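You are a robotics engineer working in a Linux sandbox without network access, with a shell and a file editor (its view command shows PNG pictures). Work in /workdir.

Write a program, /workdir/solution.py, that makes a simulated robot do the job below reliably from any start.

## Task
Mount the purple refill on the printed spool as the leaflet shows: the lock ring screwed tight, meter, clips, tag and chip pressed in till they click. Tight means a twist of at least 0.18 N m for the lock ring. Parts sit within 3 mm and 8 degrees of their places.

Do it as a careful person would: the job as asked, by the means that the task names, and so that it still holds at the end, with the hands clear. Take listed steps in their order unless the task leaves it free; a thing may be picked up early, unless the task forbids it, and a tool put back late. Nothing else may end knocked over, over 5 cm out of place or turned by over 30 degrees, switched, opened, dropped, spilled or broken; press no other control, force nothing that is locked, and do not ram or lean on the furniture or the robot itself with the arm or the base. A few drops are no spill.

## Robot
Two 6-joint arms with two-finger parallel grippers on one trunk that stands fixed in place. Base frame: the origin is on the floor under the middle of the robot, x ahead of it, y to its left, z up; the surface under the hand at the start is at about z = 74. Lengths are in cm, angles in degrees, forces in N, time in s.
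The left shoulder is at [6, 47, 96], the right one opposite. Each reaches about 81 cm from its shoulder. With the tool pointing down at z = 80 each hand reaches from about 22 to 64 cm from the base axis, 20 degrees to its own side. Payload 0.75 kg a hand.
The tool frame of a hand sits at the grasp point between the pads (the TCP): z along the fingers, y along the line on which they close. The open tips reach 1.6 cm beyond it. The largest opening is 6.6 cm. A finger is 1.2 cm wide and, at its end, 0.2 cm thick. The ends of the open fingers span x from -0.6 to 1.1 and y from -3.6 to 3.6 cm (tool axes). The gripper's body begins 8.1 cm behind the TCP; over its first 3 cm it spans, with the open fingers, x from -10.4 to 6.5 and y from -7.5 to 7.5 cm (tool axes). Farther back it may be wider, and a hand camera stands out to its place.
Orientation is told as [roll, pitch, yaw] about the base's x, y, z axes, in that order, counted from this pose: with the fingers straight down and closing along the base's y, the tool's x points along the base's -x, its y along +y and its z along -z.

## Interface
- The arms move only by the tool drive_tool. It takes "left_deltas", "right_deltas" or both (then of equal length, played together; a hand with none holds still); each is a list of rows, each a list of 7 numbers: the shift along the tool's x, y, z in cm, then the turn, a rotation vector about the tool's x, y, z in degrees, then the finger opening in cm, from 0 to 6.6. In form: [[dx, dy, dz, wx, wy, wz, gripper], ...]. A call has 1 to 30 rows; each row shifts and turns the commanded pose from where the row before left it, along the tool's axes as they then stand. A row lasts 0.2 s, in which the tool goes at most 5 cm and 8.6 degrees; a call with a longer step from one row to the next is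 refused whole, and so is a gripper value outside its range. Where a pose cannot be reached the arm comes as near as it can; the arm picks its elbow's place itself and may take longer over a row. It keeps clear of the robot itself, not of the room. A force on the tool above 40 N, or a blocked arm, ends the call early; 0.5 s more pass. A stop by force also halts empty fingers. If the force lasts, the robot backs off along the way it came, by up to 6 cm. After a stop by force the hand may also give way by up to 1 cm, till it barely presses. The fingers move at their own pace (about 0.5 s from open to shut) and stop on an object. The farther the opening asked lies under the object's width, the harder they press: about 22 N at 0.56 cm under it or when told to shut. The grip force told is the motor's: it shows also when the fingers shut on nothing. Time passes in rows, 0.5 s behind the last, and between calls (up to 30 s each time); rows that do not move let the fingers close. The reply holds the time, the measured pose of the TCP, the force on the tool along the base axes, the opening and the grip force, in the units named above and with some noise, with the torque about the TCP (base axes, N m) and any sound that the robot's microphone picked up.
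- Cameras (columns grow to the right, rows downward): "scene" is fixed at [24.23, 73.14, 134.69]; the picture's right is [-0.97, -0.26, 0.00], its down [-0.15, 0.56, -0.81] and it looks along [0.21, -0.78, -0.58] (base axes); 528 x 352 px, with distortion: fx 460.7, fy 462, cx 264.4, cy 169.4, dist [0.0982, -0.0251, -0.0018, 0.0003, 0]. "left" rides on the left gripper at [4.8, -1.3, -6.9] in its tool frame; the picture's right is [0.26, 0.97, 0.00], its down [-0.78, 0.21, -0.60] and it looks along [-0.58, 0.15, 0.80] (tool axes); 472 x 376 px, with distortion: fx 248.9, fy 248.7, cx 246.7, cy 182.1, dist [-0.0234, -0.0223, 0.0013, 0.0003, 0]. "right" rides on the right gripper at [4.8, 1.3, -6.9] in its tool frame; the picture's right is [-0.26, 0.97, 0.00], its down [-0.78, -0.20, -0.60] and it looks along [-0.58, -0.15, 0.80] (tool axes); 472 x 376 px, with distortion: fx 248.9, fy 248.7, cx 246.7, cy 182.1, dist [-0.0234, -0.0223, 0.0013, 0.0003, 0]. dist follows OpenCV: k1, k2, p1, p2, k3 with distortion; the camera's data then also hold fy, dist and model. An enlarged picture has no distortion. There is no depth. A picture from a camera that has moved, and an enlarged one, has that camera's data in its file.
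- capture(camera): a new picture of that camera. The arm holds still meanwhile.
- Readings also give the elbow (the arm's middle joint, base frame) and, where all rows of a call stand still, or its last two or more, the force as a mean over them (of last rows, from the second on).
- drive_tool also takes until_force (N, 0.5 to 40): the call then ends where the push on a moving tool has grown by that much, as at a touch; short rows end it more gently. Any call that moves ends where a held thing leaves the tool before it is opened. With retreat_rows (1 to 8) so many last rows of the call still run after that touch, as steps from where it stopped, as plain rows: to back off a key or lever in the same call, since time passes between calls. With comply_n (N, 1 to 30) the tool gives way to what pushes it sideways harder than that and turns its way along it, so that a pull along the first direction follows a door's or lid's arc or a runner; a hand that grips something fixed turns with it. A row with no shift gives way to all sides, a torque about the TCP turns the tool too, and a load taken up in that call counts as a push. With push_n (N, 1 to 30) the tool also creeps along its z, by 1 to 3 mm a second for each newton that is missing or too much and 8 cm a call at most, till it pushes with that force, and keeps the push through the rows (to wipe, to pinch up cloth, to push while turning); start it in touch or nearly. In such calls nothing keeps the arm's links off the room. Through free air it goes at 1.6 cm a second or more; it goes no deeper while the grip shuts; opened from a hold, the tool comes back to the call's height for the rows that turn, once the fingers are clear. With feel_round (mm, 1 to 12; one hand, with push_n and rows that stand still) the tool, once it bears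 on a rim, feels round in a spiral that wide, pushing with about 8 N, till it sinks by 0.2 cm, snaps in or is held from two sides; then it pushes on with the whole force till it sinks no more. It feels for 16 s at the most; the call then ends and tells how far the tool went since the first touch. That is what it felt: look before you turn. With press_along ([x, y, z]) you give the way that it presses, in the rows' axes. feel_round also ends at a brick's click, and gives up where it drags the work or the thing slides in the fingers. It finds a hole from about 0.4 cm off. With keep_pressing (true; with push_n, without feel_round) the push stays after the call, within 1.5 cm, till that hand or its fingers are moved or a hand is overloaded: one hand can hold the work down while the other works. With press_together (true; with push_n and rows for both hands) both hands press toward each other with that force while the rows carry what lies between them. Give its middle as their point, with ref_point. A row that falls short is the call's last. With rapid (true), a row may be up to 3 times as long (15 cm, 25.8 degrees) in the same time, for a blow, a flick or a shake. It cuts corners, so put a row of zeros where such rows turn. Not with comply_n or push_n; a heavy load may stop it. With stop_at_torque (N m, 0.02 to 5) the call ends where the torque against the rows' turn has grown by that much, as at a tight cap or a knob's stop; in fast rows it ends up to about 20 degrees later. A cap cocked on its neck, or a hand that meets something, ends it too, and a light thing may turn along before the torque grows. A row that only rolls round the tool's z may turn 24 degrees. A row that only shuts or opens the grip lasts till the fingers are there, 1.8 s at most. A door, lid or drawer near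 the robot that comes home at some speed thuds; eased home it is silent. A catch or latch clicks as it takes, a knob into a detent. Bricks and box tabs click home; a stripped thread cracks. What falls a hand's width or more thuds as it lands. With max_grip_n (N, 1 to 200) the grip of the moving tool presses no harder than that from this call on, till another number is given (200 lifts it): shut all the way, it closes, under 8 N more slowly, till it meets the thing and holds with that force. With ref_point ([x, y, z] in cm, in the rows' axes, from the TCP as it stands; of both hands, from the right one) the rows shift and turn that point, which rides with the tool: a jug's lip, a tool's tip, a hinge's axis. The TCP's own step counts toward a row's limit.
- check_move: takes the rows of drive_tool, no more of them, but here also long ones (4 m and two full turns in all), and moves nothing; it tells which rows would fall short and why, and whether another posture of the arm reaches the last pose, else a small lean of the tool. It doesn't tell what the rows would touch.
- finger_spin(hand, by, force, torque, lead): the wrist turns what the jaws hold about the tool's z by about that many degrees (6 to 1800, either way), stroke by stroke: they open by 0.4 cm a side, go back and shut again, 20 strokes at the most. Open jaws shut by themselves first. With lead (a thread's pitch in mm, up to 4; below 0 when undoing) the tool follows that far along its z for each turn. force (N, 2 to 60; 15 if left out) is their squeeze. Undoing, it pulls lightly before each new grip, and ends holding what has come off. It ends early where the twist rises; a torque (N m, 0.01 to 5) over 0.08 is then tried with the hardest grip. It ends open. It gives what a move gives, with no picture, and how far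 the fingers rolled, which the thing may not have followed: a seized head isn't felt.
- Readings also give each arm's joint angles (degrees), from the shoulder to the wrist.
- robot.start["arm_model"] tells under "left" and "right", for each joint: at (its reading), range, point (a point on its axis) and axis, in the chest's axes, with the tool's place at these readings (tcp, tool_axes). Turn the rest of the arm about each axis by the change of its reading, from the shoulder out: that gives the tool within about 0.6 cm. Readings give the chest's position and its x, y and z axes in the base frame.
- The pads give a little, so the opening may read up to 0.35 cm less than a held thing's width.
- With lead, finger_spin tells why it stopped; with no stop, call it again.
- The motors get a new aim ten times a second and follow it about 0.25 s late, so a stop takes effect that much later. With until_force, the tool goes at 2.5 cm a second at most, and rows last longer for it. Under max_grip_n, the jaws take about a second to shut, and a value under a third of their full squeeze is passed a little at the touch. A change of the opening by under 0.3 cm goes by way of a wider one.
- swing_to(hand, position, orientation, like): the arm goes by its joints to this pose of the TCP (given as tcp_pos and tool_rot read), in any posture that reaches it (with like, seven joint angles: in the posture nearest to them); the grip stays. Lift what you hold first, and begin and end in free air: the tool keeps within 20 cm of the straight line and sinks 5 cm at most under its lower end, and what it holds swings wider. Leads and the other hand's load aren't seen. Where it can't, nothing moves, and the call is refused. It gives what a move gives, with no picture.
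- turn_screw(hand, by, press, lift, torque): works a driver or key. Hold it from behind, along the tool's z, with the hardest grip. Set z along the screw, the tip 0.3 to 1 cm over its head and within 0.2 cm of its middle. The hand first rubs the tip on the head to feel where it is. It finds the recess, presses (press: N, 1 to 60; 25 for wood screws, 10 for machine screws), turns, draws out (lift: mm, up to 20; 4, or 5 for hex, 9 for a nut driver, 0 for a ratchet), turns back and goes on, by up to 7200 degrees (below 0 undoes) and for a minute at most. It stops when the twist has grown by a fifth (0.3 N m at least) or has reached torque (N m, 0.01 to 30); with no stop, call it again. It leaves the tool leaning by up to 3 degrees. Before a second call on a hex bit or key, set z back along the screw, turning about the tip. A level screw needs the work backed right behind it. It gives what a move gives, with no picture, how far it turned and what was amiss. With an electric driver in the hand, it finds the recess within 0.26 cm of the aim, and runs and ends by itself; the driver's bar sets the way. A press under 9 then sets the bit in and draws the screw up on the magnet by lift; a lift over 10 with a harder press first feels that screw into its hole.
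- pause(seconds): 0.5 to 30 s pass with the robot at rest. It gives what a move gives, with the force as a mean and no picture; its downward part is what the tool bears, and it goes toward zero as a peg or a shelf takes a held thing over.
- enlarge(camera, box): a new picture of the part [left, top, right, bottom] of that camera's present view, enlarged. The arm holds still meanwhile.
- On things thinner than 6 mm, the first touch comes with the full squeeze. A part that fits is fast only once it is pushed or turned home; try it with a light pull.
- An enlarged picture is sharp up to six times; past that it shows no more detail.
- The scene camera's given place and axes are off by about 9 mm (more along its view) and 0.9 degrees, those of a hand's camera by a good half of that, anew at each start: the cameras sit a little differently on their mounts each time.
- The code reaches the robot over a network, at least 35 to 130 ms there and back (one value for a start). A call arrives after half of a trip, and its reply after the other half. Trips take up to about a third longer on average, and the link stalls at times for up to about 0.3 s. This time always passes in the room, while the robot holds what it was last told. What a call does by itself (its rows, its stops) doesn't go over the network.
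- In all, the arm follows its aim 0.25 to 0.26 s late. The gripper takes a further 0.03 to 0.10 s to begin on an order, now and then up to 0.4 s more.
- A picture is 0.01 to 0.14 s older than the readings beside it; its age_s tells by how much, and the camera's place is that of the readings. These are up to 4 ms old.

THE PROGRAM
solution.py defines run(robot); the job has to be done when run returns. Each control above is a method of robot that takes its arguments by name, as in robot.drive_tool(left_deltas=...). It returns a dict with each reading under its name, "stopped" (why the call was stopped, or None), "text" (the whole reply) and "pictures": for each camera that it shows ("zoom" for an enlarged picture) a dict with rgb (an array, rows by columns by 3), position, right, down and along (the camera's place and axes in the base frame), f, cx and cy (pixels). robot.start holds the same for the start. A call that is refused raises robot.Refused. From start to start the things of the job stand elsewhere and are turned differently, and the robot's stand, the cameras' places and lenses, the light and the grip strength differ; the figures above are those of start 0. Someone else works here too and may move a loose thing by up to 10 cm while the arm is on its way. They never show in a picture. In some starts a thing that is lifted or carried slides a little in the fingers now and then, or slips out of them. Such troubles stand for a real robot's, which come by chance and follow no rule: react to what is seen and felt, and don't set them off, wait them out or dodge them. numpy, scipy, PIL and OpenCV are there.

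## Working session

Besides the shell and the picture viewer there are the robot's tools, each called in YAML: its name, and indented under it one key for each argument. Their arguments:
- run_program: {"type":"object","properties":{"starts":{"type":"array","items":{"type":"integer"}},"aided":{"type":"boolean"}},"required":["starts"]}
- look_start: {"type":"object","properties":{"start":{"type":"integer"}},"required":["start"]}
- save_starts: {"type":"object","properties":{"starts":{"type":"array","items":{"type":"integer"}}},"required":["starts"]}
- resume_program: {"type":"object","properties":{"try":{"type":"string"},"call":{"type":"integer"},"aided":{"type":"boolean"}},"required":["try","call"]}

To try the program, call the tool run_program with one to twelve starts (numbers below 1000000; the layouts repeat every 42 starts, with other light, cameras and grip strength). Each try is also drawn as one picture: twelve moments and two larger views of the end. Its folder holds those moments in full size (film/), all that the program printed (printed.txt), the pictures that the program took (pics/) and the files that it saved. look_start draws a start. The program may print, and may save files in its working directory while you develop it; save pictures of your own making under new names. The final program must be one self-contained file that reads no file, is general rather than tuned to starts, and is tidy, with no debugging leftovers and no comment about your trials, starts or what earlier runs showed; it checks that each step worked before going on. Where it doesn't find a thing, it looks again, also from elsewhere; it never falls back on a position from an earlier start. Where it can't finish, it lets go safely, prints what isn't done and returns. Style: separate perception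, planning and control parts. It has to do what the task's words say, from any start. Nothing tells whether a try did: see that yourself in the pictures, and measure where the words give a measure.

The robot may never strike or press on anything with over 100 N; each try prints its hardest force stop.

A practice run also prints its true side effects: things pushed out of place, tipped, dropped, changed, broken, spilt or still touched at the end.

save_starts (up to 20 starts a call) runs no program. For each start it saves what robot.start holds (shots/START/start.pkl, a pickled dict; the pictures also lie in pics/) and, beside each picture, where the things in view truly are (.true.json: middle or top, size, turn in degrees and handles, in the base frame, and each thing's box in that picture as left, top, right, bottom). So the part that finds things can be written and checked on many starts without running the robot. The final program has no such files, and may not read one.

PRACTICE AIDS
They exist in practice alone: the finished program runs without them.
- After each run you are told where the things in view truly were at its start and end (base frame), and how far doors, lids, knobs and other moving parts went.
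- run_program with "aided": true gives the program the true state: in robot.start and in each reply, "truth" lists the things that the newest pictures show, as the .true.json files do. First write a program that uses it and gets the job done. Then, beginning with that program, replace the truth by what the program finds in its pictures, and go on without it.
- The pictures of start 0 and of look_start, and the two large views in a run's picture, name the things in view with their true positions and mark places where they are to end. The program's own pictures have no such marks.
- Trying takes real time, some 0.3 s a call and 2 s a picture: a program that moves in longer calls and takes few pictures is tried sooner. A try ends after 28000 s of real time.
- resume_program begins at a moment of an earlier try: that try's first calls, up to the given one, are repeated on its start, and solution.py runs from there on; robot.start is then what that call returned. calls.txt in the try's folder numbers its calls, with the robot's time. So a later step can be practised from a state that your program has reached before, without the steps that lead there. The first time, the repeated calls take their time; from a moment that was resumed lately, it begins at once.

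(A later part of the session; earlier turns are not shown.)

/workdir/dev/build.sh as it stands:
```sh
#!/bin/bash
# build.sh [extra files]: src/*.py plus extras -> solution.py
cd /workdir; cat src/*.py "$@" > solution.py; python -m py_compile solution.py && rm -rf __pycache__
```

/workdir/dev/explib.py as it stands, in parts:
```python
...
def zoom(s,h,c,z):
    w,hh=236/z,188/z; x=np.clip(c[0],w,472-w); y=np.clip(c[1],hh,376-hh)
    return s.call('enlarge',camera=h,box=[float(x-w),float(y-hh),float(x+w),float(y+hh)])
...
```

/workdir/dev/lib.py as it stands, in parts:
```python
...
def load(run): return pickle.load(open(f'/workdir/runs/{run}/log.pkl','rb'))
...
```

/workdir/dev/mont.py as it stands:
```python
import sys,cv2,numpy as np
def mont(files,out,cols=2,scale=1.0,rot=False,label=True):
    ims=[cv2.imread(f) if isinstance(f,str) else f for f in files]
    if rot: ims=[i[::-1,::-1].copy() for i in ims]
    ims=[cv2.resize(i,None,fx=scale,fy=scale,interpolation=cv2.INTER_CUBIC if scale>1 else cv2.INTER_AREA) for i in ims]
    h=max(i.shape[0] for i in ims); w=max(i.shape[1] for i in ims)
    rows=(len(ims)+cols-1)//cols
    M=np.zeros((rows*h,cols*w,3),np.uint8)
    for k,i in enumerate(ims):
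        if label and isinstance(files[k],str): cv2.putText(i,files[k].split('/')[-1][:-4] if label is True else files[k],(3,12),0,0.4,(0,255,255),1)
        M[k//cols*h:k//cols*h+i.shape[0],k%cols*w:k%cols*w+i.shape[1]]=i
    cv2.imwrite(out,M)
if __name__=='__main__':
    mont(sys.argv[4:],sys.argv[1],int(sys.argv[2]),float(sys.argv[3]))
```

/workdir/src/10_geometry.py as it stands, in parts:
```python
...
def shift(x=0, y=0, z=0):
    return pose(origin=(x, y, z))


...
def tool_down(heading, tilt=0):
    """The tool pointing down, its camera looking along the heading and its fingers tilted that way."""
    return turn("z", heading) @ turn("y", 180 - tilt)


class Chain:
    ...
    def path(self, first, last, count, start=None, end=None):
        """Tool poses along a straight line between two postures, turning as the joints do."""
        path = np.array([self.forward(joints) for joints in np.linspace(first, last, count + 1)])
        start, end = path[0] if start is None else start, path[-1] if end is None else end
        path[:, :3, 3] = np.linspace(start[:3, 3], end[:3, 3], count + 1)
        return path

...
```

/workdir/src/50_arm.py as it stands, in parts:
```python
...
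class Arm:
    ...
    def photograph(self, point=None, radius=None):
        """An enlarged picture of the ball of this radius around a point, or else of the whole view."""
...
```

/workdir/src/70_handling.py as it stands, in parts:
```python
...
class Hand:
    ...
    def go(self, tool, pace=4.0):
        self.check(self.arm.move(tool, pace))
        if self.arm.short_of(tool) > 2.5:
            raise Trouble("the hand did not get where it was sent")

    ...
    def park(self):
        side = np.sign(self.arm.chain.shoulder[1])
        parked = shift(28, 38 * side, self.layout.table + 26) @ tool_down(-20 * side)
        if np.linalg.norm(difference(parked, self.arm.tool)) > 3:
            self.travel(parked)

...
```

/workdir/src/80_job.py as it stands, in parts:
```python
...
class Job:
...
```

View /tmp/m.png

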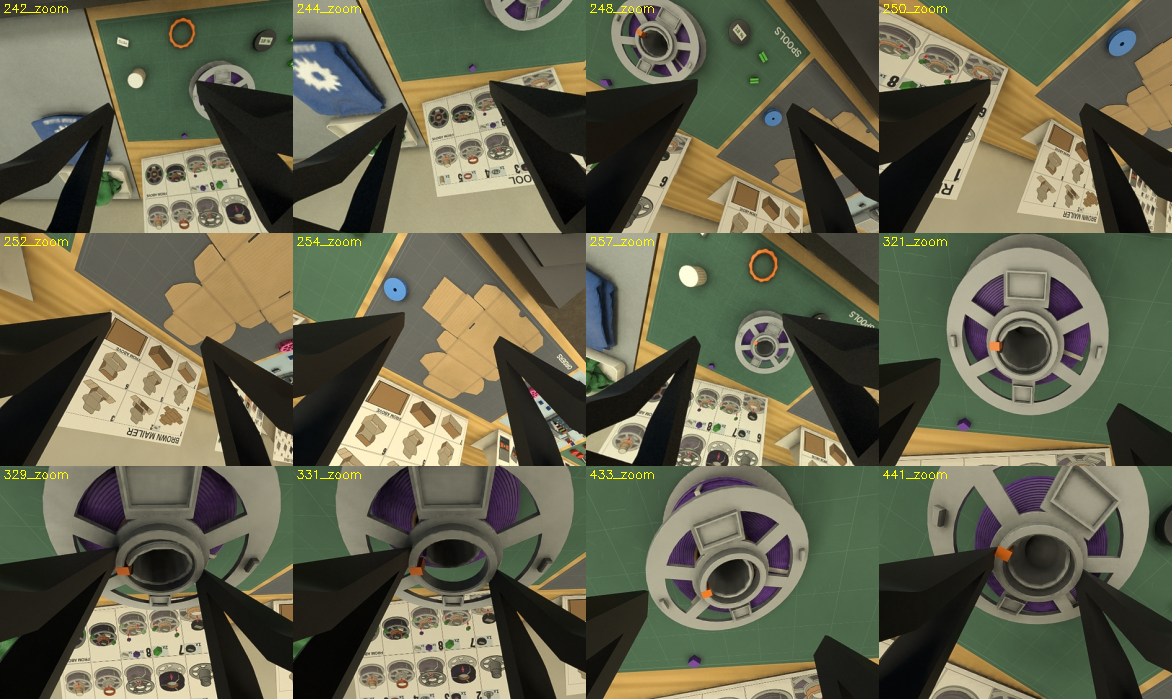

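run_program:
  starts: [27,28,29,30,31,32]
  aided: false

```text
start 27: the program ran to its end; ended at 1008 s after 718 calls; force stops 0; side effects: none; picture: runs/046_start27/film.png
truly, at the start (base frame, cm): spool hub middle [45.2, 2.1, 77.5], turned -87.0 degrees; refill coil middle [48.5, 21.1, 76.1], turned 0.0 degrees; spool flange middle [45.7, -15.7, 74.6], turned -174.0 degrees; desiccant pod middle [59.2, 2.3, 76.8], turned 69.0 degrees; lock ring middle [31.4, -9.6, 74.6], turned -76.0 degrees; humidity meter middle [30.9, 10.1, 74.8], turned 138.0 degrees; filament clip middle [25.3, 21.9, 74.6], turned -14.0 degrees; filament clip middle [25.3, -17.6, 74.6], turned -111.0 degrees; material tag middle [31.1, 3.1, 74.6], turned -72.0 degrees; colour chip middle [24.7, -23.8, 74.6], turned -101.0 degrees; blue pulley middle [42.0, 33.0, 74.8], turned 90.0 degrees; brown mailer right inner wall middle [37.3, 42.9, 74.1], turned to -0.0 degrees (shut 90.0, open 0.0); brown mailer right wall top middle [37.3, 46.2, 74.1], turned to -0.0 degrees (shut 90.0, open 0.0)
truly, at the end (base frame, cm): spool hub middle [36.9, 6.9, 77.5], turned 97.0 degrees; refill coil middle [36.8, 6.9, 76.5], turned 127.0 degrees; spool flange middle [36.9, 6.9, 79.2], turned 97.0 degrees; desiccant pod middle [36.8, 7.0, 77.2], turned 79.0 degrees; lock ring middle [36.9, 6.9, 80.4], turned 88.0 degrees; humidity meter middle [36.9, 6.9, 81.2], turned 97.0 degrees; filament clip middle [36.1, 13.1, 79.7], turned -83.0 degrees; filament clip middle [37.7, 0.6, 79.7], turned -83.0 degrees; material tag middle [41.5, 7.5, 79.6], turned 97.0 degrees; colour chip middle [32.3, 6.3, 79.6], turned 97.0 degrees; brown mailer right inner wall middle [37.3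, 42.9, 74.1], turned to -0.0 degrees (shut 90.0, open 0.0); brown mailer right wall top middle [37.3, 46.2, 74.1], turned to -0.0 degrees (shut 90.0, open 0.0); brown mailer right front ear middle [29.2, 50.8, 74.1], turned to -0.0 degrees (shut 90.0, open 0.0); blue pulley middle [42.0, 33.0, 74.8], turned 90.0 degrees; brown mailer right outer wall middle [37.3, 49.6, 74.1], turned to -0.0 degrees (shut 90.0, open 0.0); brown mailer right back ear middle [45.4, 50.8, 74.1], turned to 0.0 degrees (shut 90.0, open 0.0)
truly, parts that move: brown mailer right inner wall turns from 90 (shut) to 0 (open) degrees: -0 at the start, -0 to -0 on the way, -0 at the end; brown mailer right wall top turns from 90 (shut) to 0 (open) degrees: -0 at the start, -0 to -0 on the way, -0 at the end; brown mailer right outer wall turns from 90 (shut) to 0 (open) degrees: -0 at the start, -0 to -0 on the way, -0 at the end; brown mailer right back ear turns from 90 (shut) to 0 (open) degrees: 0 at the start, 0 to 0 on the way, 0 at the end; brown mailer right lid wing turns from 90 (shut) to 0 (open) degrees: 0 at the start, 0 to 0 on the way, 0 at the end; brown mailer right front ear turns from 90 (shut) to 0 (open) degrees: -0 at the start, -0 to -0 on the way, -0 at the end
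Done: the calibration.
Done: the hub.
Done: the coil.
Done: the flange.
Done: the lock ring.
Done: screwing the lock ring tight.
Done: the pod.
Done: the meter.
Done: the clip.
Done: the clip.
Done: the tag.
Done: the chip.
The refill is mounted.

start 28: the program ran to its end; ended at 1051 s after 756 calls; force stops 0; side effects: none; picture: runs/046_start28/film.png
truly, at the start (base frame, cm): spool hub middle [54.7, 5.6, 77.5], turned -76.0 degrees; refill coil middle [55.5, 24.9, 76.1], turned 161.0 degrees; spool flange middle [55.2, -14.0, 74.6], turned -85.0 degrees; desiccant pod middle [35.6, 16.5, 76.8], turned 96.0 degrees; lock ring middle [38.4, -2.0, 74.6], turned -90.0 degrees; humidity meter middle [38.6, 25.2, 74.8], turned -59.0 degrees; filament clip middle [29.4, 0.8, 74.6], turned 42.0 degrees; filament clip middle [30.5, -8.1, 74.6], turned -48.0 degrees; material tag middle [41.4, -8.3, 74.6], turned -17.0 degrees; colour chip middle [43.5, 9.3, 74.6], turned -27.0 degrees; blue pulley middle [47.0, 38.0, 74.8], turned 90.0 degrees
truly, at the end (base frame, cm): spool hub middle [37.4, 12.3, 77.5], turned -167.0 degrees; refill coil middle [37.4, 12.3, 76.5], turned 23.0 degrees; spool flange middle [37.4, 12.3, 79.2], turned -167.0 degrees; desiccant pod middle [37.5, 12.3, 77.2], turned 109.0 degrees; lock ring middle [37.4, 12.3, 80.4], turned 112.0 degrees; humidity meter middle [37.4, 12.3, 81.2], turned 13.0 degrees; filament clip middle [31.3, 10.9, 79.7], turned 13.0 degrees; filament clip middle [43.6, 13.7, 79.7], turned 13.0 degrees; material tag middle [36.4, 16.7, 79.6], turned 13.0 degrees; colour chip middle [38.5, 7.8, 79.6], turned -77.0 degrees; brown mailer right inner wall middle [42.3, 47.9, 74.1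], turned to -0.0 degrees (shut 90.0, open 0.0); blue pulley middle [47.0, 38.0, 74.8], turned 90.0 degrees; brown mailer right front ear middle [34.2, 55.8, 74.1], turned to -0.0 degrees (shut 90.0, open 0.0); brown mailer right wall top middle [42.3, 51.2, 74.1], turned to -0.0 degrees (shut 90.0, open 0.0); brown mailer right outer wall middle [42.3, 54.6, 74.1], turned to -0.0 degrees (shut 90.0, open 0.0); brown mailer right back ear middle [50.4, 55.8, 74.1], turned to 0.0 degrees (shut 90.0, open 0.0)
truly, parts that move: brown mailer right inner wall turns from 90 (shut) to 0 (open) degrees: -0 at the start, -0 to -0 on the way, -0 at the end; brown mailer right wall top turns from 90 (shut) to 0 (open) degrees: -0 at the start, -0 to -0 on the way, -0 at the end; brown mailer right outer wall turns from 90 (shut) to 0 (open) degrees: -0 at the start, -0 to -0 on the way, -0 at the end; brown mailer right back ear turns from 90 (shut) to 0 (open) degrees: 0 at the start, 0 to 0 on the way, 0 at the end; brown mailer right front ear turns from 90 (shut) to 0 (open) degrees: -0 at the start, -0 to -0 on the way, -0 at the end; brown mailer right lid wing turns from 90 (shut) to 0 (open) degrees: 0 at the start, 0 to 0 on the way, 0 at the end
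Done: the calibration.
Done: the hub.
Done: the coil.
Trouble with the flange: the hub is not where it was.
Done: the flange.
Done: the lock ring.
Done: screwing the lock ring tight.
Done: the pod.
Done: the meter.
Done: the clip.
Done: the clip.
Done: the tag.
Done: the chip.
The refill is mounted.

start 29: the program ran to its end; ended at 782 s after 571 calls; force stops 0; side effects: none; picture: runs/046_start29/film.png
truly, at the start (base frame, cm): spool hub middle [49.5, 24.2, 77.5], turned -92.0 degrees; refill coil middle [46.9, 41.2, 76.1], turned -105.0 degrees; spool flange middle [47.7, 4.3, 74.6], turned 37.0 degrees; desiccant pod middle [34.1, 19.7, 76.8], turned -44.0 degrees; lock ring middle [30.4, 11.7, 74.6], turned -77.0 degrees; humidity meter middle [31.5, 31.8, 74.8], turned -102.0 degrees; filament clip middle [59.6, 29.3, 74.6], turned -159.0 degrees; filament clip middle [27.8, 24.4, 74.6], turned 63.0 degrees; material tag middle [30.3, 3.3, 74.6], turned -78.0 degrees; colour chip middle [35.4, 3.4, 74.6], turned 57.0 degrees; folded blue t-shirt middle [60.0, -24.8, 77.1], turned -89.0 degrees; folded blue t-shirt middle [60.8, -24.3, 75.0], turned -91.0 degrees; blue pulley middle [42.0, 53.0, 74.8], turned 90.0 degrees
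truly, at the end (base frame, cm): spool hub middle [47.5, 25.5, 77.5], turned -167.0 degrees; refill coil middle [47.4, 25.6, 76.5], turned 165.0 degrees; spool flange middle [47.5, 25.5, 79.2], turned -167.0 degrees; desiccant pod middle [47.5, 25.4, 77.2], turned -28.0 degrees; lock ring middle [47.5, 25.5, 80.4], turned -155.0 degrees; humidity meter middle [47.5, 25.5, 81.2], turned -167.0 degrees; filament clip middle [53.6, 27.0, 79.7], turned -167.0 degrees; filament clip middle [41.4, 24.1, 79.7], turned 13.0 degrees; material tag middle [46.5, 30.0, 79.6], turned -167.0 degrees; colour chip middle [48.6, 21.1, 79.6], turned 13.0 degrees; blue pulley middle [42.0, 53.0, 74.8], turned 90.0 degrees; brown mailer right inner wall middle [37.3, 62.9, 74.1], turned to -0.0 degrees (shut 90.0, open 0.0); brown mailer right wall top middle [37.3, 66.2, 74.1], turned to -0.0 degrees (shut 90.0, open 0.0); folded blue t-shirt middle [60.0, -24.8, 77.1], turned -89.0 degrees; brown mailer right front ear middle [29.2, 70.8, 74.1], turned to -0.0 degrees (shut 90.0, open 0.0); brown mailer right outer wall middle [37.3, 69.6, 74.1], turned to -0.0 degrees (shut 90.0, open 0.0)
truly, parts that move: brown mailer right inner wall turns from 90 (shut) to 0 (open) degrees: -0 at the start, -0 to -0 on the way, -0 at the end; brown mailer right wall top turns from 90 (shut) to 0 (open) degrees: -0 at the start, -0 to -0 on the way, -0 at the end; brown mailer right outer wall turns from 90 (shut) to 0 (open) degrees: -0 at the start, -0 to -0 on the way, -0 at the end; brown mailer right back ear turns from 90 (shut) to 0 (open) degrees: 0 at the start, 0 to 0 on the way, 0 at the end; brown mailer right front ear turns from 90 (shut) to 0 (open) degrees: -0 at the start, -0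 to -0 on the way, -0 at the end
Done: the calibration.
Done: the hub.
Done: the coil.
Done: the flange.
Done: the lock ring.
Done: screwing the lock ring tight.
Done: the pod.
Done: the meter.
Done: the clip.
Done: the clip.
Done: the tag.
Done: the chip.
The refill is mounted.

start 30: the program ran to its end; ended at 1023 s after 724 calls; force stops 0; side effects: none; picture: runs/046_start30/film.png
truly, at the start (base frame, cm): spool hub middle [54.6, 12.9, 77.5], turned -153.0 degrees; refill coil middle [49.0, 32.9, 76.1], turned 88.0 degrees; spool flange middle [51.2, -6.3, 74.6], turned -11.0 degrees; desiccant pod middle [30.9, -3.9, 76.8], turned 178.0 degrees; lock ring middle [39.0, 7.3, 74.6], turned -87.0 degrees; humidity meter middle [33.9, 16.7, 74.8], turned -178.0 degrees; filament clip middle [39.0, -2.4, 74.6], turned 115.0 degrees; filament clip middle [39.1, 20.3, 74.6], turned 67.0 degrees; material tag middle [40.1, -12.9, 74.6], turned 58.0 degrees; colour chip middle [34.9, -14.5, 74.6], turned -104.0 degrees
truly, at the end (base frame, cm): spool hub middle [48.1, 18.7, 77.5], turned -24.0 degrees; refill coil middle [48.1, 18.7, 76.5], turned -159.0 degrees; spool flange middle [48.1, 18.7, 79.2], turned -24.0 degrees; desiccant pod middle [48.1, 18.8, 77.2], turned -162.0 degrees; lock ring middle [48.1, 18.7, 80.4], turned 75.0 degrees; humidity meter middle [48.1, 18.7, 81.2], turned 156.0 degrees; filament clip middle [42.3, 21.3, 79.7], turned 156.0 degrees; filament clip middle [53.8, 16.2, 79.7], turned -24.0 degrees; material tag middle [46.2, 14.5, 79.6], turned -24.0 degrees; colour chip middle [49.9, 22.9, 79.6], turned -114.0 degrees; blue pulley middle [47.0, 43.0, 74.8], turned 90.0 degrees; brown mailer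 right inner wall middle [42.3, 52.9, 74.1], turned to -0.0 degrees (shut 90.0, open 0.0); brown mailer right wall top middle [42.3, 56.2, 74.1], turned to -0.0 degrees (shut 90.0, open 0.0); brown mailer right front ear middle [34.2, 60.8, 74.1], turned to -0.0 degrees (shut 90.0, open 0.0); brown mailer right outer wall middle [42.3, 59.6, 74.1], turned to -0.0 degrees (shut 90.0, open 0.0); brown mailer right back ear middle [50.4, 60.8, 74.1], turned to 0.0 degrees (shut 90.0, open 0.0)
truly, parts that move: brown mailer right inner wall turns from 90 (shut) to 0 (open) degrees: -0 at the start, -0 to -0 on the way, -0 at the end; brown mailer right wall top turns from 90 (shut) to 0 (open) degrees: -0 at the start, -0 to -0 on the way, -0 at the end; brown mailer right outer wall turns from 90 (shut) to 0 (open) degrees: -0 at the start, -0 to -0 on the way, -0 at the end; brown mailer right back ear turns from 90 (shut) to 0 (open) degrees: 0 at the start, 0 to 0 on the way, 0 at the end; brown mailer right front ear turns from 90 (shut) to 0 (open) degrees: -0 at the start, -0 to -0 on the way, -0 at the end
Done: the calibration.
Done: the hub.
Done: the coil.
Trouble with the flange: the flange is not where it was.
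Done: the flange.
Done: the lock ring.
Done: screwing the lock ring tight.
Done: the pod.
Done: the meter.
Done: the clip.
Done: the clip.
Done: the tag.
Done: the chip.
The refill is mounted.

start 31: the program ran to its end; ended at 903 s after 664 calls; force stops 0; side effects: none; picture: runs/046_start31/film.png
truly, at the start (base frame, cm): spool hub middle [46.5, 7.5, 77.5], turned -92.0 degrees; refill coil middle [53.5, 23.1, 76.1], turned 11.0 degrees; spool flange middle [47.3, -16.7, 74.6], turned 101.0 degrees; desiccant pod middle [41.2, 18.5, 76.8], turned -9.0 degrees; lock ring middle [32.7, -11.6, 74.6], turned -51.0 degrees; humidity meter middle [27.1, 25.3, 74.8], turned 83.0 degrees; filament clip middle [34.1, 18.5, 74.6], turned -48.0 degrees; filament clip middle [31.5, 14.4, 74.6], turned -92.0 degrees; material tag middle [42.9, -5.5, 74.6], turned 19.0 degrees; colour chip middle [25.5, -3.1, 74.6], turned -137.0 degrees; blue pulley middle [42.0, 33.0, 74.8], turned 90.0 degrees
truly, at the end (base frame, cm): spool hub middle [35.9, 5.4, 77.5], turned -84.0 degrees; refill coil middle [35.8, 5.3, 76.5], turned 12.0 degrees; spool flange middle [35.9, 5.5, 79.2], turned -81.0 degrees; desiccant pod middle [35.9, 5.3, 77.2], turned -25.0 degrees; lock ring middle [35.9, 5.4, 80.4], turned -13.0 degrees; humidity meter middle [35.9, 5.4, 81.2], turned 99.0 degrees; filament clip middle [34.9, 11.7, 79.7], turned -81.0 degrees; filament clip middle [36.9, -0.8, 79.7], turned -81.0 degrees; material tag middle [31.3, 4.7, 79.7], turned -81.0 degrees; colour chip middle [40.4, 6.2, 79.7], turned -81.0 degrees; brown mailer right inner wall middle [37.3, 42.9, 74.1], turned to -0.0 degrees (shut 90.0, open 0.0); brown mailer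 right wall top middle [37.3, 46.2, 74.1], turned to -0.0 degrees (shut 90.0, open 0.0); brown mailer right front ear middle [29.2, 50.8, 74.1], turned to -0.0 degrees (shut 90.0, open 0.0); blue pulley middle [42.0, 33.0, 74.8], turned 90.0 degrees; brown mailer right outer wall middle [37.3, 49.6, 74.1], turned to -0.0 degrees (shut 90.0, open 0.0); brown mailer right back ear middle [45.4, 50.8, 74.1], turned to 0.0 degrees (shut 90.0, open 0.0)
truly, parts that move: brown mailer right inner wall turns from 90 (shut) to 0 (open) degrees: -0 at the start, -0 to -0 on the way, -0 at the end; brown mailer right wall top turns from 90 (shut) to 0 (open) degrees: -0 at the start, -0 to -0 on the way, -0 at the end; brown mailer right outer wall turns from 90 (shut) to 0 (open) degrees: -0 at the start, -0 to -0 on the way, -0 at the end; brown mailer right back ear turns from 90 (shut) to 0 (open) degrees: 0 at the start, 0 to 0 on the way, 0 at the end; brown mailer right front ear turns from 90 (shut) to 0 (open) degrees: -0 at the start, -0 to -0 on the way, -0 at the end; brown mailer right lid wing turns from 90 (shut) to 0 (open) degrees: 0 at the start, 0 to 0 on the way, 0 at the end
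Done: the calibration.
Done: the hub.
Trouble with the coil: the coil is not where it was.
Done: the coil.
Trouble with the flange: the flange slipped out of the fingers.
Done: the flange.
Done: the lock ring.
Done: screwing the lock ring tight.
Done: the pod.
Trouble with the meter: the meter slipped out of the fingers.
Done: the meter.
Done: the clip.
Done: the clip.
Done: the tag.
Done: the chip.
The refill is mounted.

start 32: the program ran to its end; ended at 939 s after 675 calls; force stops 0; side effects: none; picture: runs/046_start32/film.png
truly, at the start (base frame, cm): spool hub middle [50.5, -5.2, 77.5], turned -84.0 degrees; refill coil middle [56.9, 14.3, 76.1], turned -145.0 degrees; spool flange middle [53.6, -24.8, 74.6], turned 144.0 degrees; desiccant pod middle [31.7, 1.0, 76.8], turned -134.0 degrees; lock ring middle [38.4, -19.4, 74.6], turned -118.0 degrees; humidity meter middle [37.6, 18.1, 74.8], turned 34.0 degrees; filament clip middle [36.5, 12.1, 74.6], turned -120.0 degrees; filament clip middle [61.7, -10.4, 74.6], turned 97.0 degrees; material tag middle [39.0, -2.8, 74.6], turned 165.0 degrees; colour chip middle [31.1, -4.7, 74.6], turned -34.0 degrees; blue pulley middle [47.0, 28.0, 74.8], turned 90.0 degrees; brown mailer right inner wall middle [42.3, 37.9, 74.1], turned to -0.0 degrees (shut 90.0, open 0.0); brown mailer right wall top middle [42.3, 41.2, 74.1], turned to -0.0 degrees (shut 90.0, open 0.0)
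truly, at the end (base frame, cm): spool hub middle [35.4, -18.1, 77.5], turned 104.0 degrees; refill coil middle [35.4, -18.2, 76.5], turned -57.0 degrees; spool flange middle [35.4, -18.1, 79.2], turned 103.0 degrees; desiccant pod middle [35.4, -18.0, 77.2], turned -106.0 degrees; lock ring middle [35.4, -18.1, 80.4], turned 22.0 degrees; humidity meter middle [35.4, -18.1, 81.2], turned 103.0 degrees; filament clip middle [34.0, -11.9, 79.7], turned -78.0 degrees; filament clip middle [36.9, -24.2, 79.7], turned -77.0 degrees; material tag middle [39.9, -17.0, 79.6], turned 103.0 degrees; colour chip middle [30.9, -19.1, 79.6], turned -77.0 degrees; brown mailer right front ear middle [34.2, 45.8, 74.1], turned to -0.0 degrees (shut 90.0, open 0.0); brown mailer right inner wall middle [42.3, 37.9, 74.1], turned to -0.0 degrees (shut 90.0, open 0.0); brown mailer right wall top middle [42.3, 41.2, 74.1], turned to -0.0 degrees (shut 90.0, open 0.0); brown mailer right outer wall middle [42.3, 44.6, 74.1], turned to -0.0 degrees (shut 90.0, open 0.0); brown mailer front wall middle [34.1, 56.5, 74.1], turned to 0.0 degrees (shut 90.0, open 0.0); blue pulley middle [47.0, 28.0, 74.8], turned 90.0 degrees
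truly, parts that move: brown mailer right inner wall turns from 90 (shut) to 0 (open) degrees: -0 at the start, -0 to -0 on the way, -0 at the end; brown mailer right wall top turns from 90 (shut) to 0 (open) degrees: -0 at the start, -0 to -0 on the way, -0 at the end; brown mailer right outer wall turns from 90 (shut) to 0 (open) degrees: -0 at the start, -0 to -0 on the way, -0 at the end; brown mailer right front ear turns from 90 (shut) to 0 (open) degrees: -0 at the start, -0 to -0 on the way, -0 at the end; brown mailer right back ear turns from 90 (shut) to 0 (open) degrees: 0 at the start, 0 to 0 on the way, 0 at the end; brown mailer front wall turns from 90 (shut) to 0 (open) degrees: 0 at the start, 0 to 0 on the way, 0 at the end; brown mailer right lid wing turns from 90 (shut) to 0 (open) degrees: 0 at the start, 0 to 0 on the way, 0 at the end
Done: the calibration.
Done: the hub.
Done: the coil.
Done: the flange.
Done: the lock ring.
Done: screwing the lock ring tight.
Done: the pod.
Done: the meter.
Done: the clip.
Done: the clip.
Done: the tag.
Done: the chip.
The refill is mounted.
```

```bash
cd /workdir; cd runs; python - <<'EOF'
import glob,os,sys
sys.path.insert(0,'/workdir/dev')
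from mont import mont
fs=[]
for s in (27,28,29,30,31,32):
    z=sorted(glob.glob(f'046_start{s}/pics/*_zoom.png'),key=lambda f:int(os.path.basename(f).split('_')[0])); fs.append(z[-2])
mont(fs,'/tmp/m.png',3,0.8,label='path')
EOF
```

```text
(no output)
```

View /tmp/m.png

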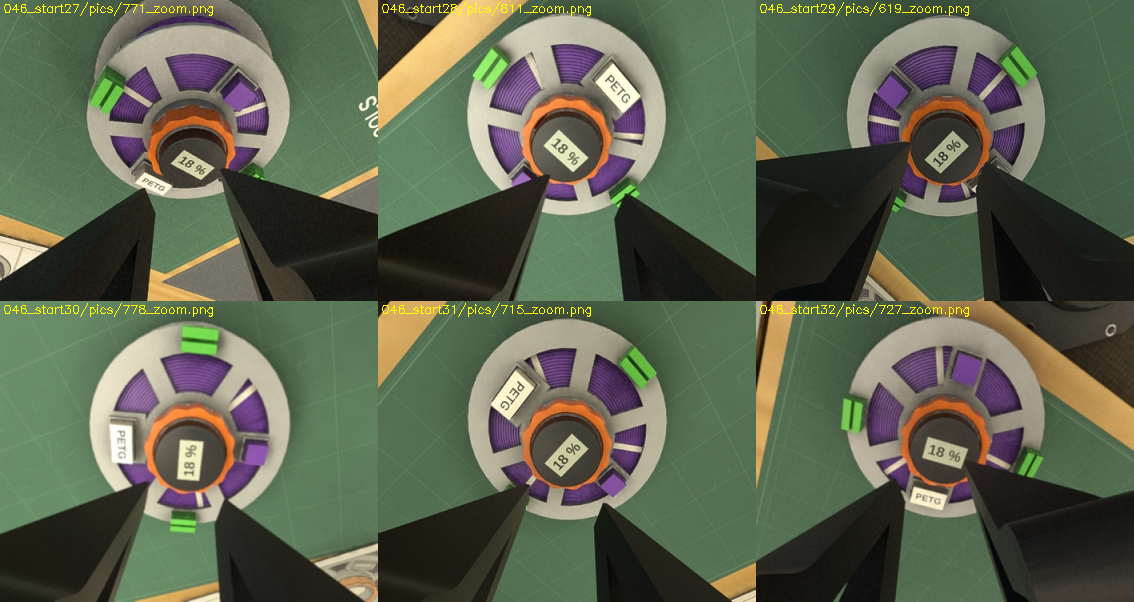

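```bash
cd /workdir; ls pics | head; ls runs | head -8; ls runs/001*/ runs/001*/pics | head -50 | tr '\n' ' '
```

```text
m.png
002_start0
003_start3
004_start2
005_start2
006_start2
007_start10
007_start2
007_start7ls: cannot access 'runs/001*/': No such file or directory
ls: cannot access 'runs/001*/pics': No such file or directory
```

```bash
cd /workdir; ls runs/002_start0/pics/*.png | sed 's/.*\///' | tr '\n' ' '; grep -n "enlarge" runs/002_start0/solution.py | head -5 | cut -c1-200; python - <<'EOF'
import glob,sys
sys.path.insert(0,'/workdir/dev')
from mont import mont
fs=sorted(glob.glob('/workdir/runs/002_start0/pics/*zoom.png'))[:12]
mont(fs,'/tmp/m.png',4,0.5)
EOF
```

```text
000_left.png 000_right.png 000_scene.png 001_zoom.png 002_zoom.png 003_zoom.png 004_zoom.png 005_zoom.png 006_zoom.png 5:    r=robot.enlarge(camera='scene',box=[0,20,150,260])
8:    robot.enlarge(camera='left',box=[60,230,260,376])
9:    robot.enlarge(camera='right',box=[260,230,460,376])
10:    robot.enlarge(camera='scene',box=[120,130,340,320])
11:    robot.enlarge(camera='scene',box=[165,165,253,240])
```

View /tmp/m.png

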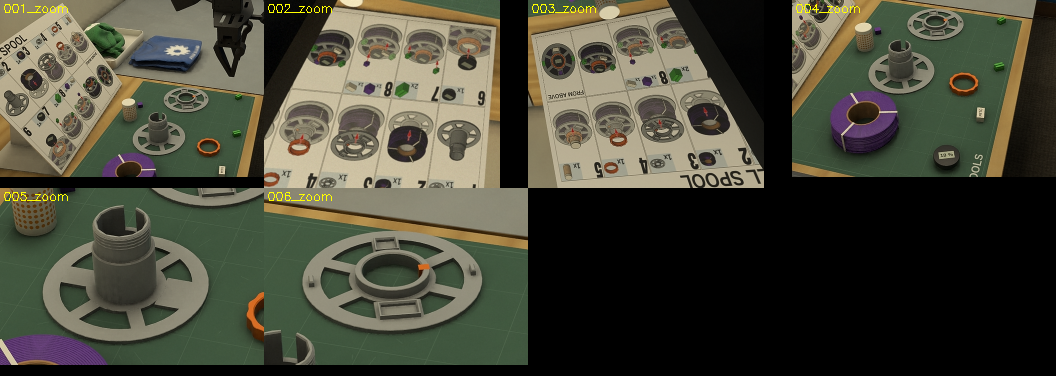

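```bash
cd /workdir; python - <<'EOF'
import json
d=json.load(open('runs/002_start0/pics/003_zoom.json')); print(d)
EOF
cat > dev/leaf.py <<'EOF'
def run(robot):
    J = Job(robot); arm = J.arms[1]; hand = J.hands[arm]
    T = [t for t in robot.start['truth'] if t['name'] == 'leaflet']
    print(T[:1])
    J.hands[J.arms[0]].park()
    hand.go(shift(42, -8, 102) @ tool_down(10, 35))
    p = arm.photograph(); cv2.imwrite('a.png', p.rgb[::-1, ::-1, ::-1].astype(np.uint8))
    h, w = p.rgb.shape[:2]
    for i in range(4):
        for j in range(3):
            box = [20 + i * 105, j * 75, 20 + i * 105 + 118, j * 75 + 94]
            r = robot.enlarge(camera='right', box=box)
            cv2.imwrite(f'b{j}{i}.png', r['pictures']['zoom']['rgb'][::-1, ::-1, ::-1].copy())
EOF
dev/build.sh dev/leaf.py
```

```text
{'position': [22.35, -8.55, 112.94], 'right': [0.2509, 0.9678, -0.0172], 'down': [0.7809, -0.1918, 0.5945], 'along': [0.5722, -0.1625, -0.8039], 'f': 528.4, 'cx': -28.2, 'cy': -89.9, 'age_s': 0.052}
```

run_program:
  starts: [0]
  aided: true

```text
start 0: the program ran to its end; ended at 5 s after 15 calls; force stops 0; side effects: none; picture: runs/047_start0/film.png
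truly, at the start (base frame, cm): spool hub middle [52.0, 6.0, 77.5], turned -90.0 degrees; refill coil middle [52.8, 22.8, 76.1], turned 47.0 degrees; spool flange middle [50.2, -13.6, 74.6], turned -157.0 degrees; desiccant pod middle [63.0, -0.3, 76.8], turned 153.0 degrees; lock ring middle [38.2, 6.9, 74.6], turned -112.0 degrees; humidity meter middle [36.6, 26.2, 74.8], turned -157.0 degrees; filament clip middle [32.0, -0.4, 74.6], turned 127.0 degrees; filament clip middle [34.5, -18.6, 74.6], turned -35.0 degrees; material tag middle [33.1, 14.5, 74.6], turned -82.0 degrees; colour chip middle [62.6, -6.4, 74.6], turned -146.0 degrees; blue pulley middle [47.0, 38.0, 74.8], turned 90.0 degrees
truly, at the end (base frame, cm): spool hub middle [52.0, 6.0, 77.5], turned -90.0 degrees; refill coil middle [52.8, 22.8, 76.1], turned 47.0 degrees; spool flange middle [50.2, -13.6, 74.6], turned -157.0 degrees; desiccant pod middle [63.0, -0.3, 76.8], turned 153.0 degrees; lock ring middle [38.2, 6.9, 74.6], turned -112.0 degrees; humidity meter middle [36.6, 26.2, 74.8], turned -157.0 degrees; filament clip middle [32.0, -0.4, 74.6], turned 127.0 degrees; filament clip middle [34.5, -18.6, 74.6], turned -35.0 degrees; material tag middle [33.1, 14.5, 74.6], turned -82.0 degrees; colour chip middle [62.6, -6.4, 74.6], turned -146.0 degrees; brown mailer right inner wall middle [42.3, 47.9, 74.1], turned to -0.0 degrees (shut 90.0, open 0.0); blue pulley middle [47.0, 38.0, 74.8], turned 90.0 degrees; brown mailer right front ear middle [34.2, 55.8, 74.1], turned to -0.0 degrees (shut 90.0, open 0.0); brown mailer right wall top middle [42.3, 51.2, 74.1], turned to -0.0 degrees (shut 90.0, open 0.0); brown mailer right outer wall middle [42.3, 54.6, 74.1], turned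 to -0.0 degrees (shut 90.0, open 0.0); brown mailer front wall middle [34.1, 66.5, 74.1], turned to 0.0 degrees (shut 90.0, open 0.0)
truly, parts that move: brown mailer right inner wall turns from 90 (shut) to 0 (open) degrees: -0 at the start, -0 to -0 on the way, -0 at the end; brown mailer right front ear turns from 90 (shut) to 0 (open) degrees: -0 at the start, -0 to -0 on the way, -0 at the end; brown mailer right wall top turns from 90 (shut) to 0 (open) degrees: -0 at the start, -0 to -0 on the way, -0 at the end; brown mailer right outer wall turns from 90 (shut) to 0 (open) degrees: -0 at the start, -0 to -0 on the way, -0 at the end; brown mailer front wall turns from 90 (shut) to 0 (open) degrees: 0 at the start, 0 to 0 on the way, 0 at the end
[]
```

```bash
cd /workdir; dev/build.sh; cmp solution.py dev/final_v1.py && echo restored; R=$(ls runs | tail -1); cd runs/$R; python ../../dev/mont.py /tmp/m.png 4 0.6 b23.png b22.png b21.png b20.png b13.png b12.png b11.png b10.png b03.png b02.png b01.png b00.png
```

```text
restored
```

View /tmp/m.png

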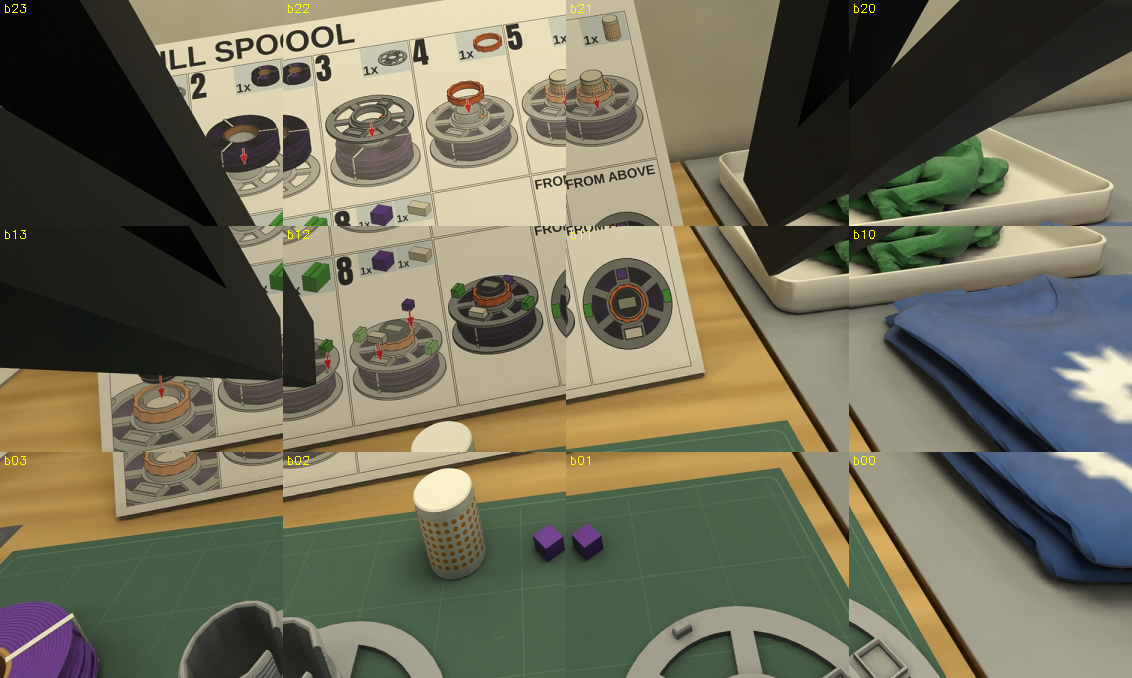

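```bash
cd /workdir; cmp solution.py dev/final_v1.py && echo same
```

```text
same
```

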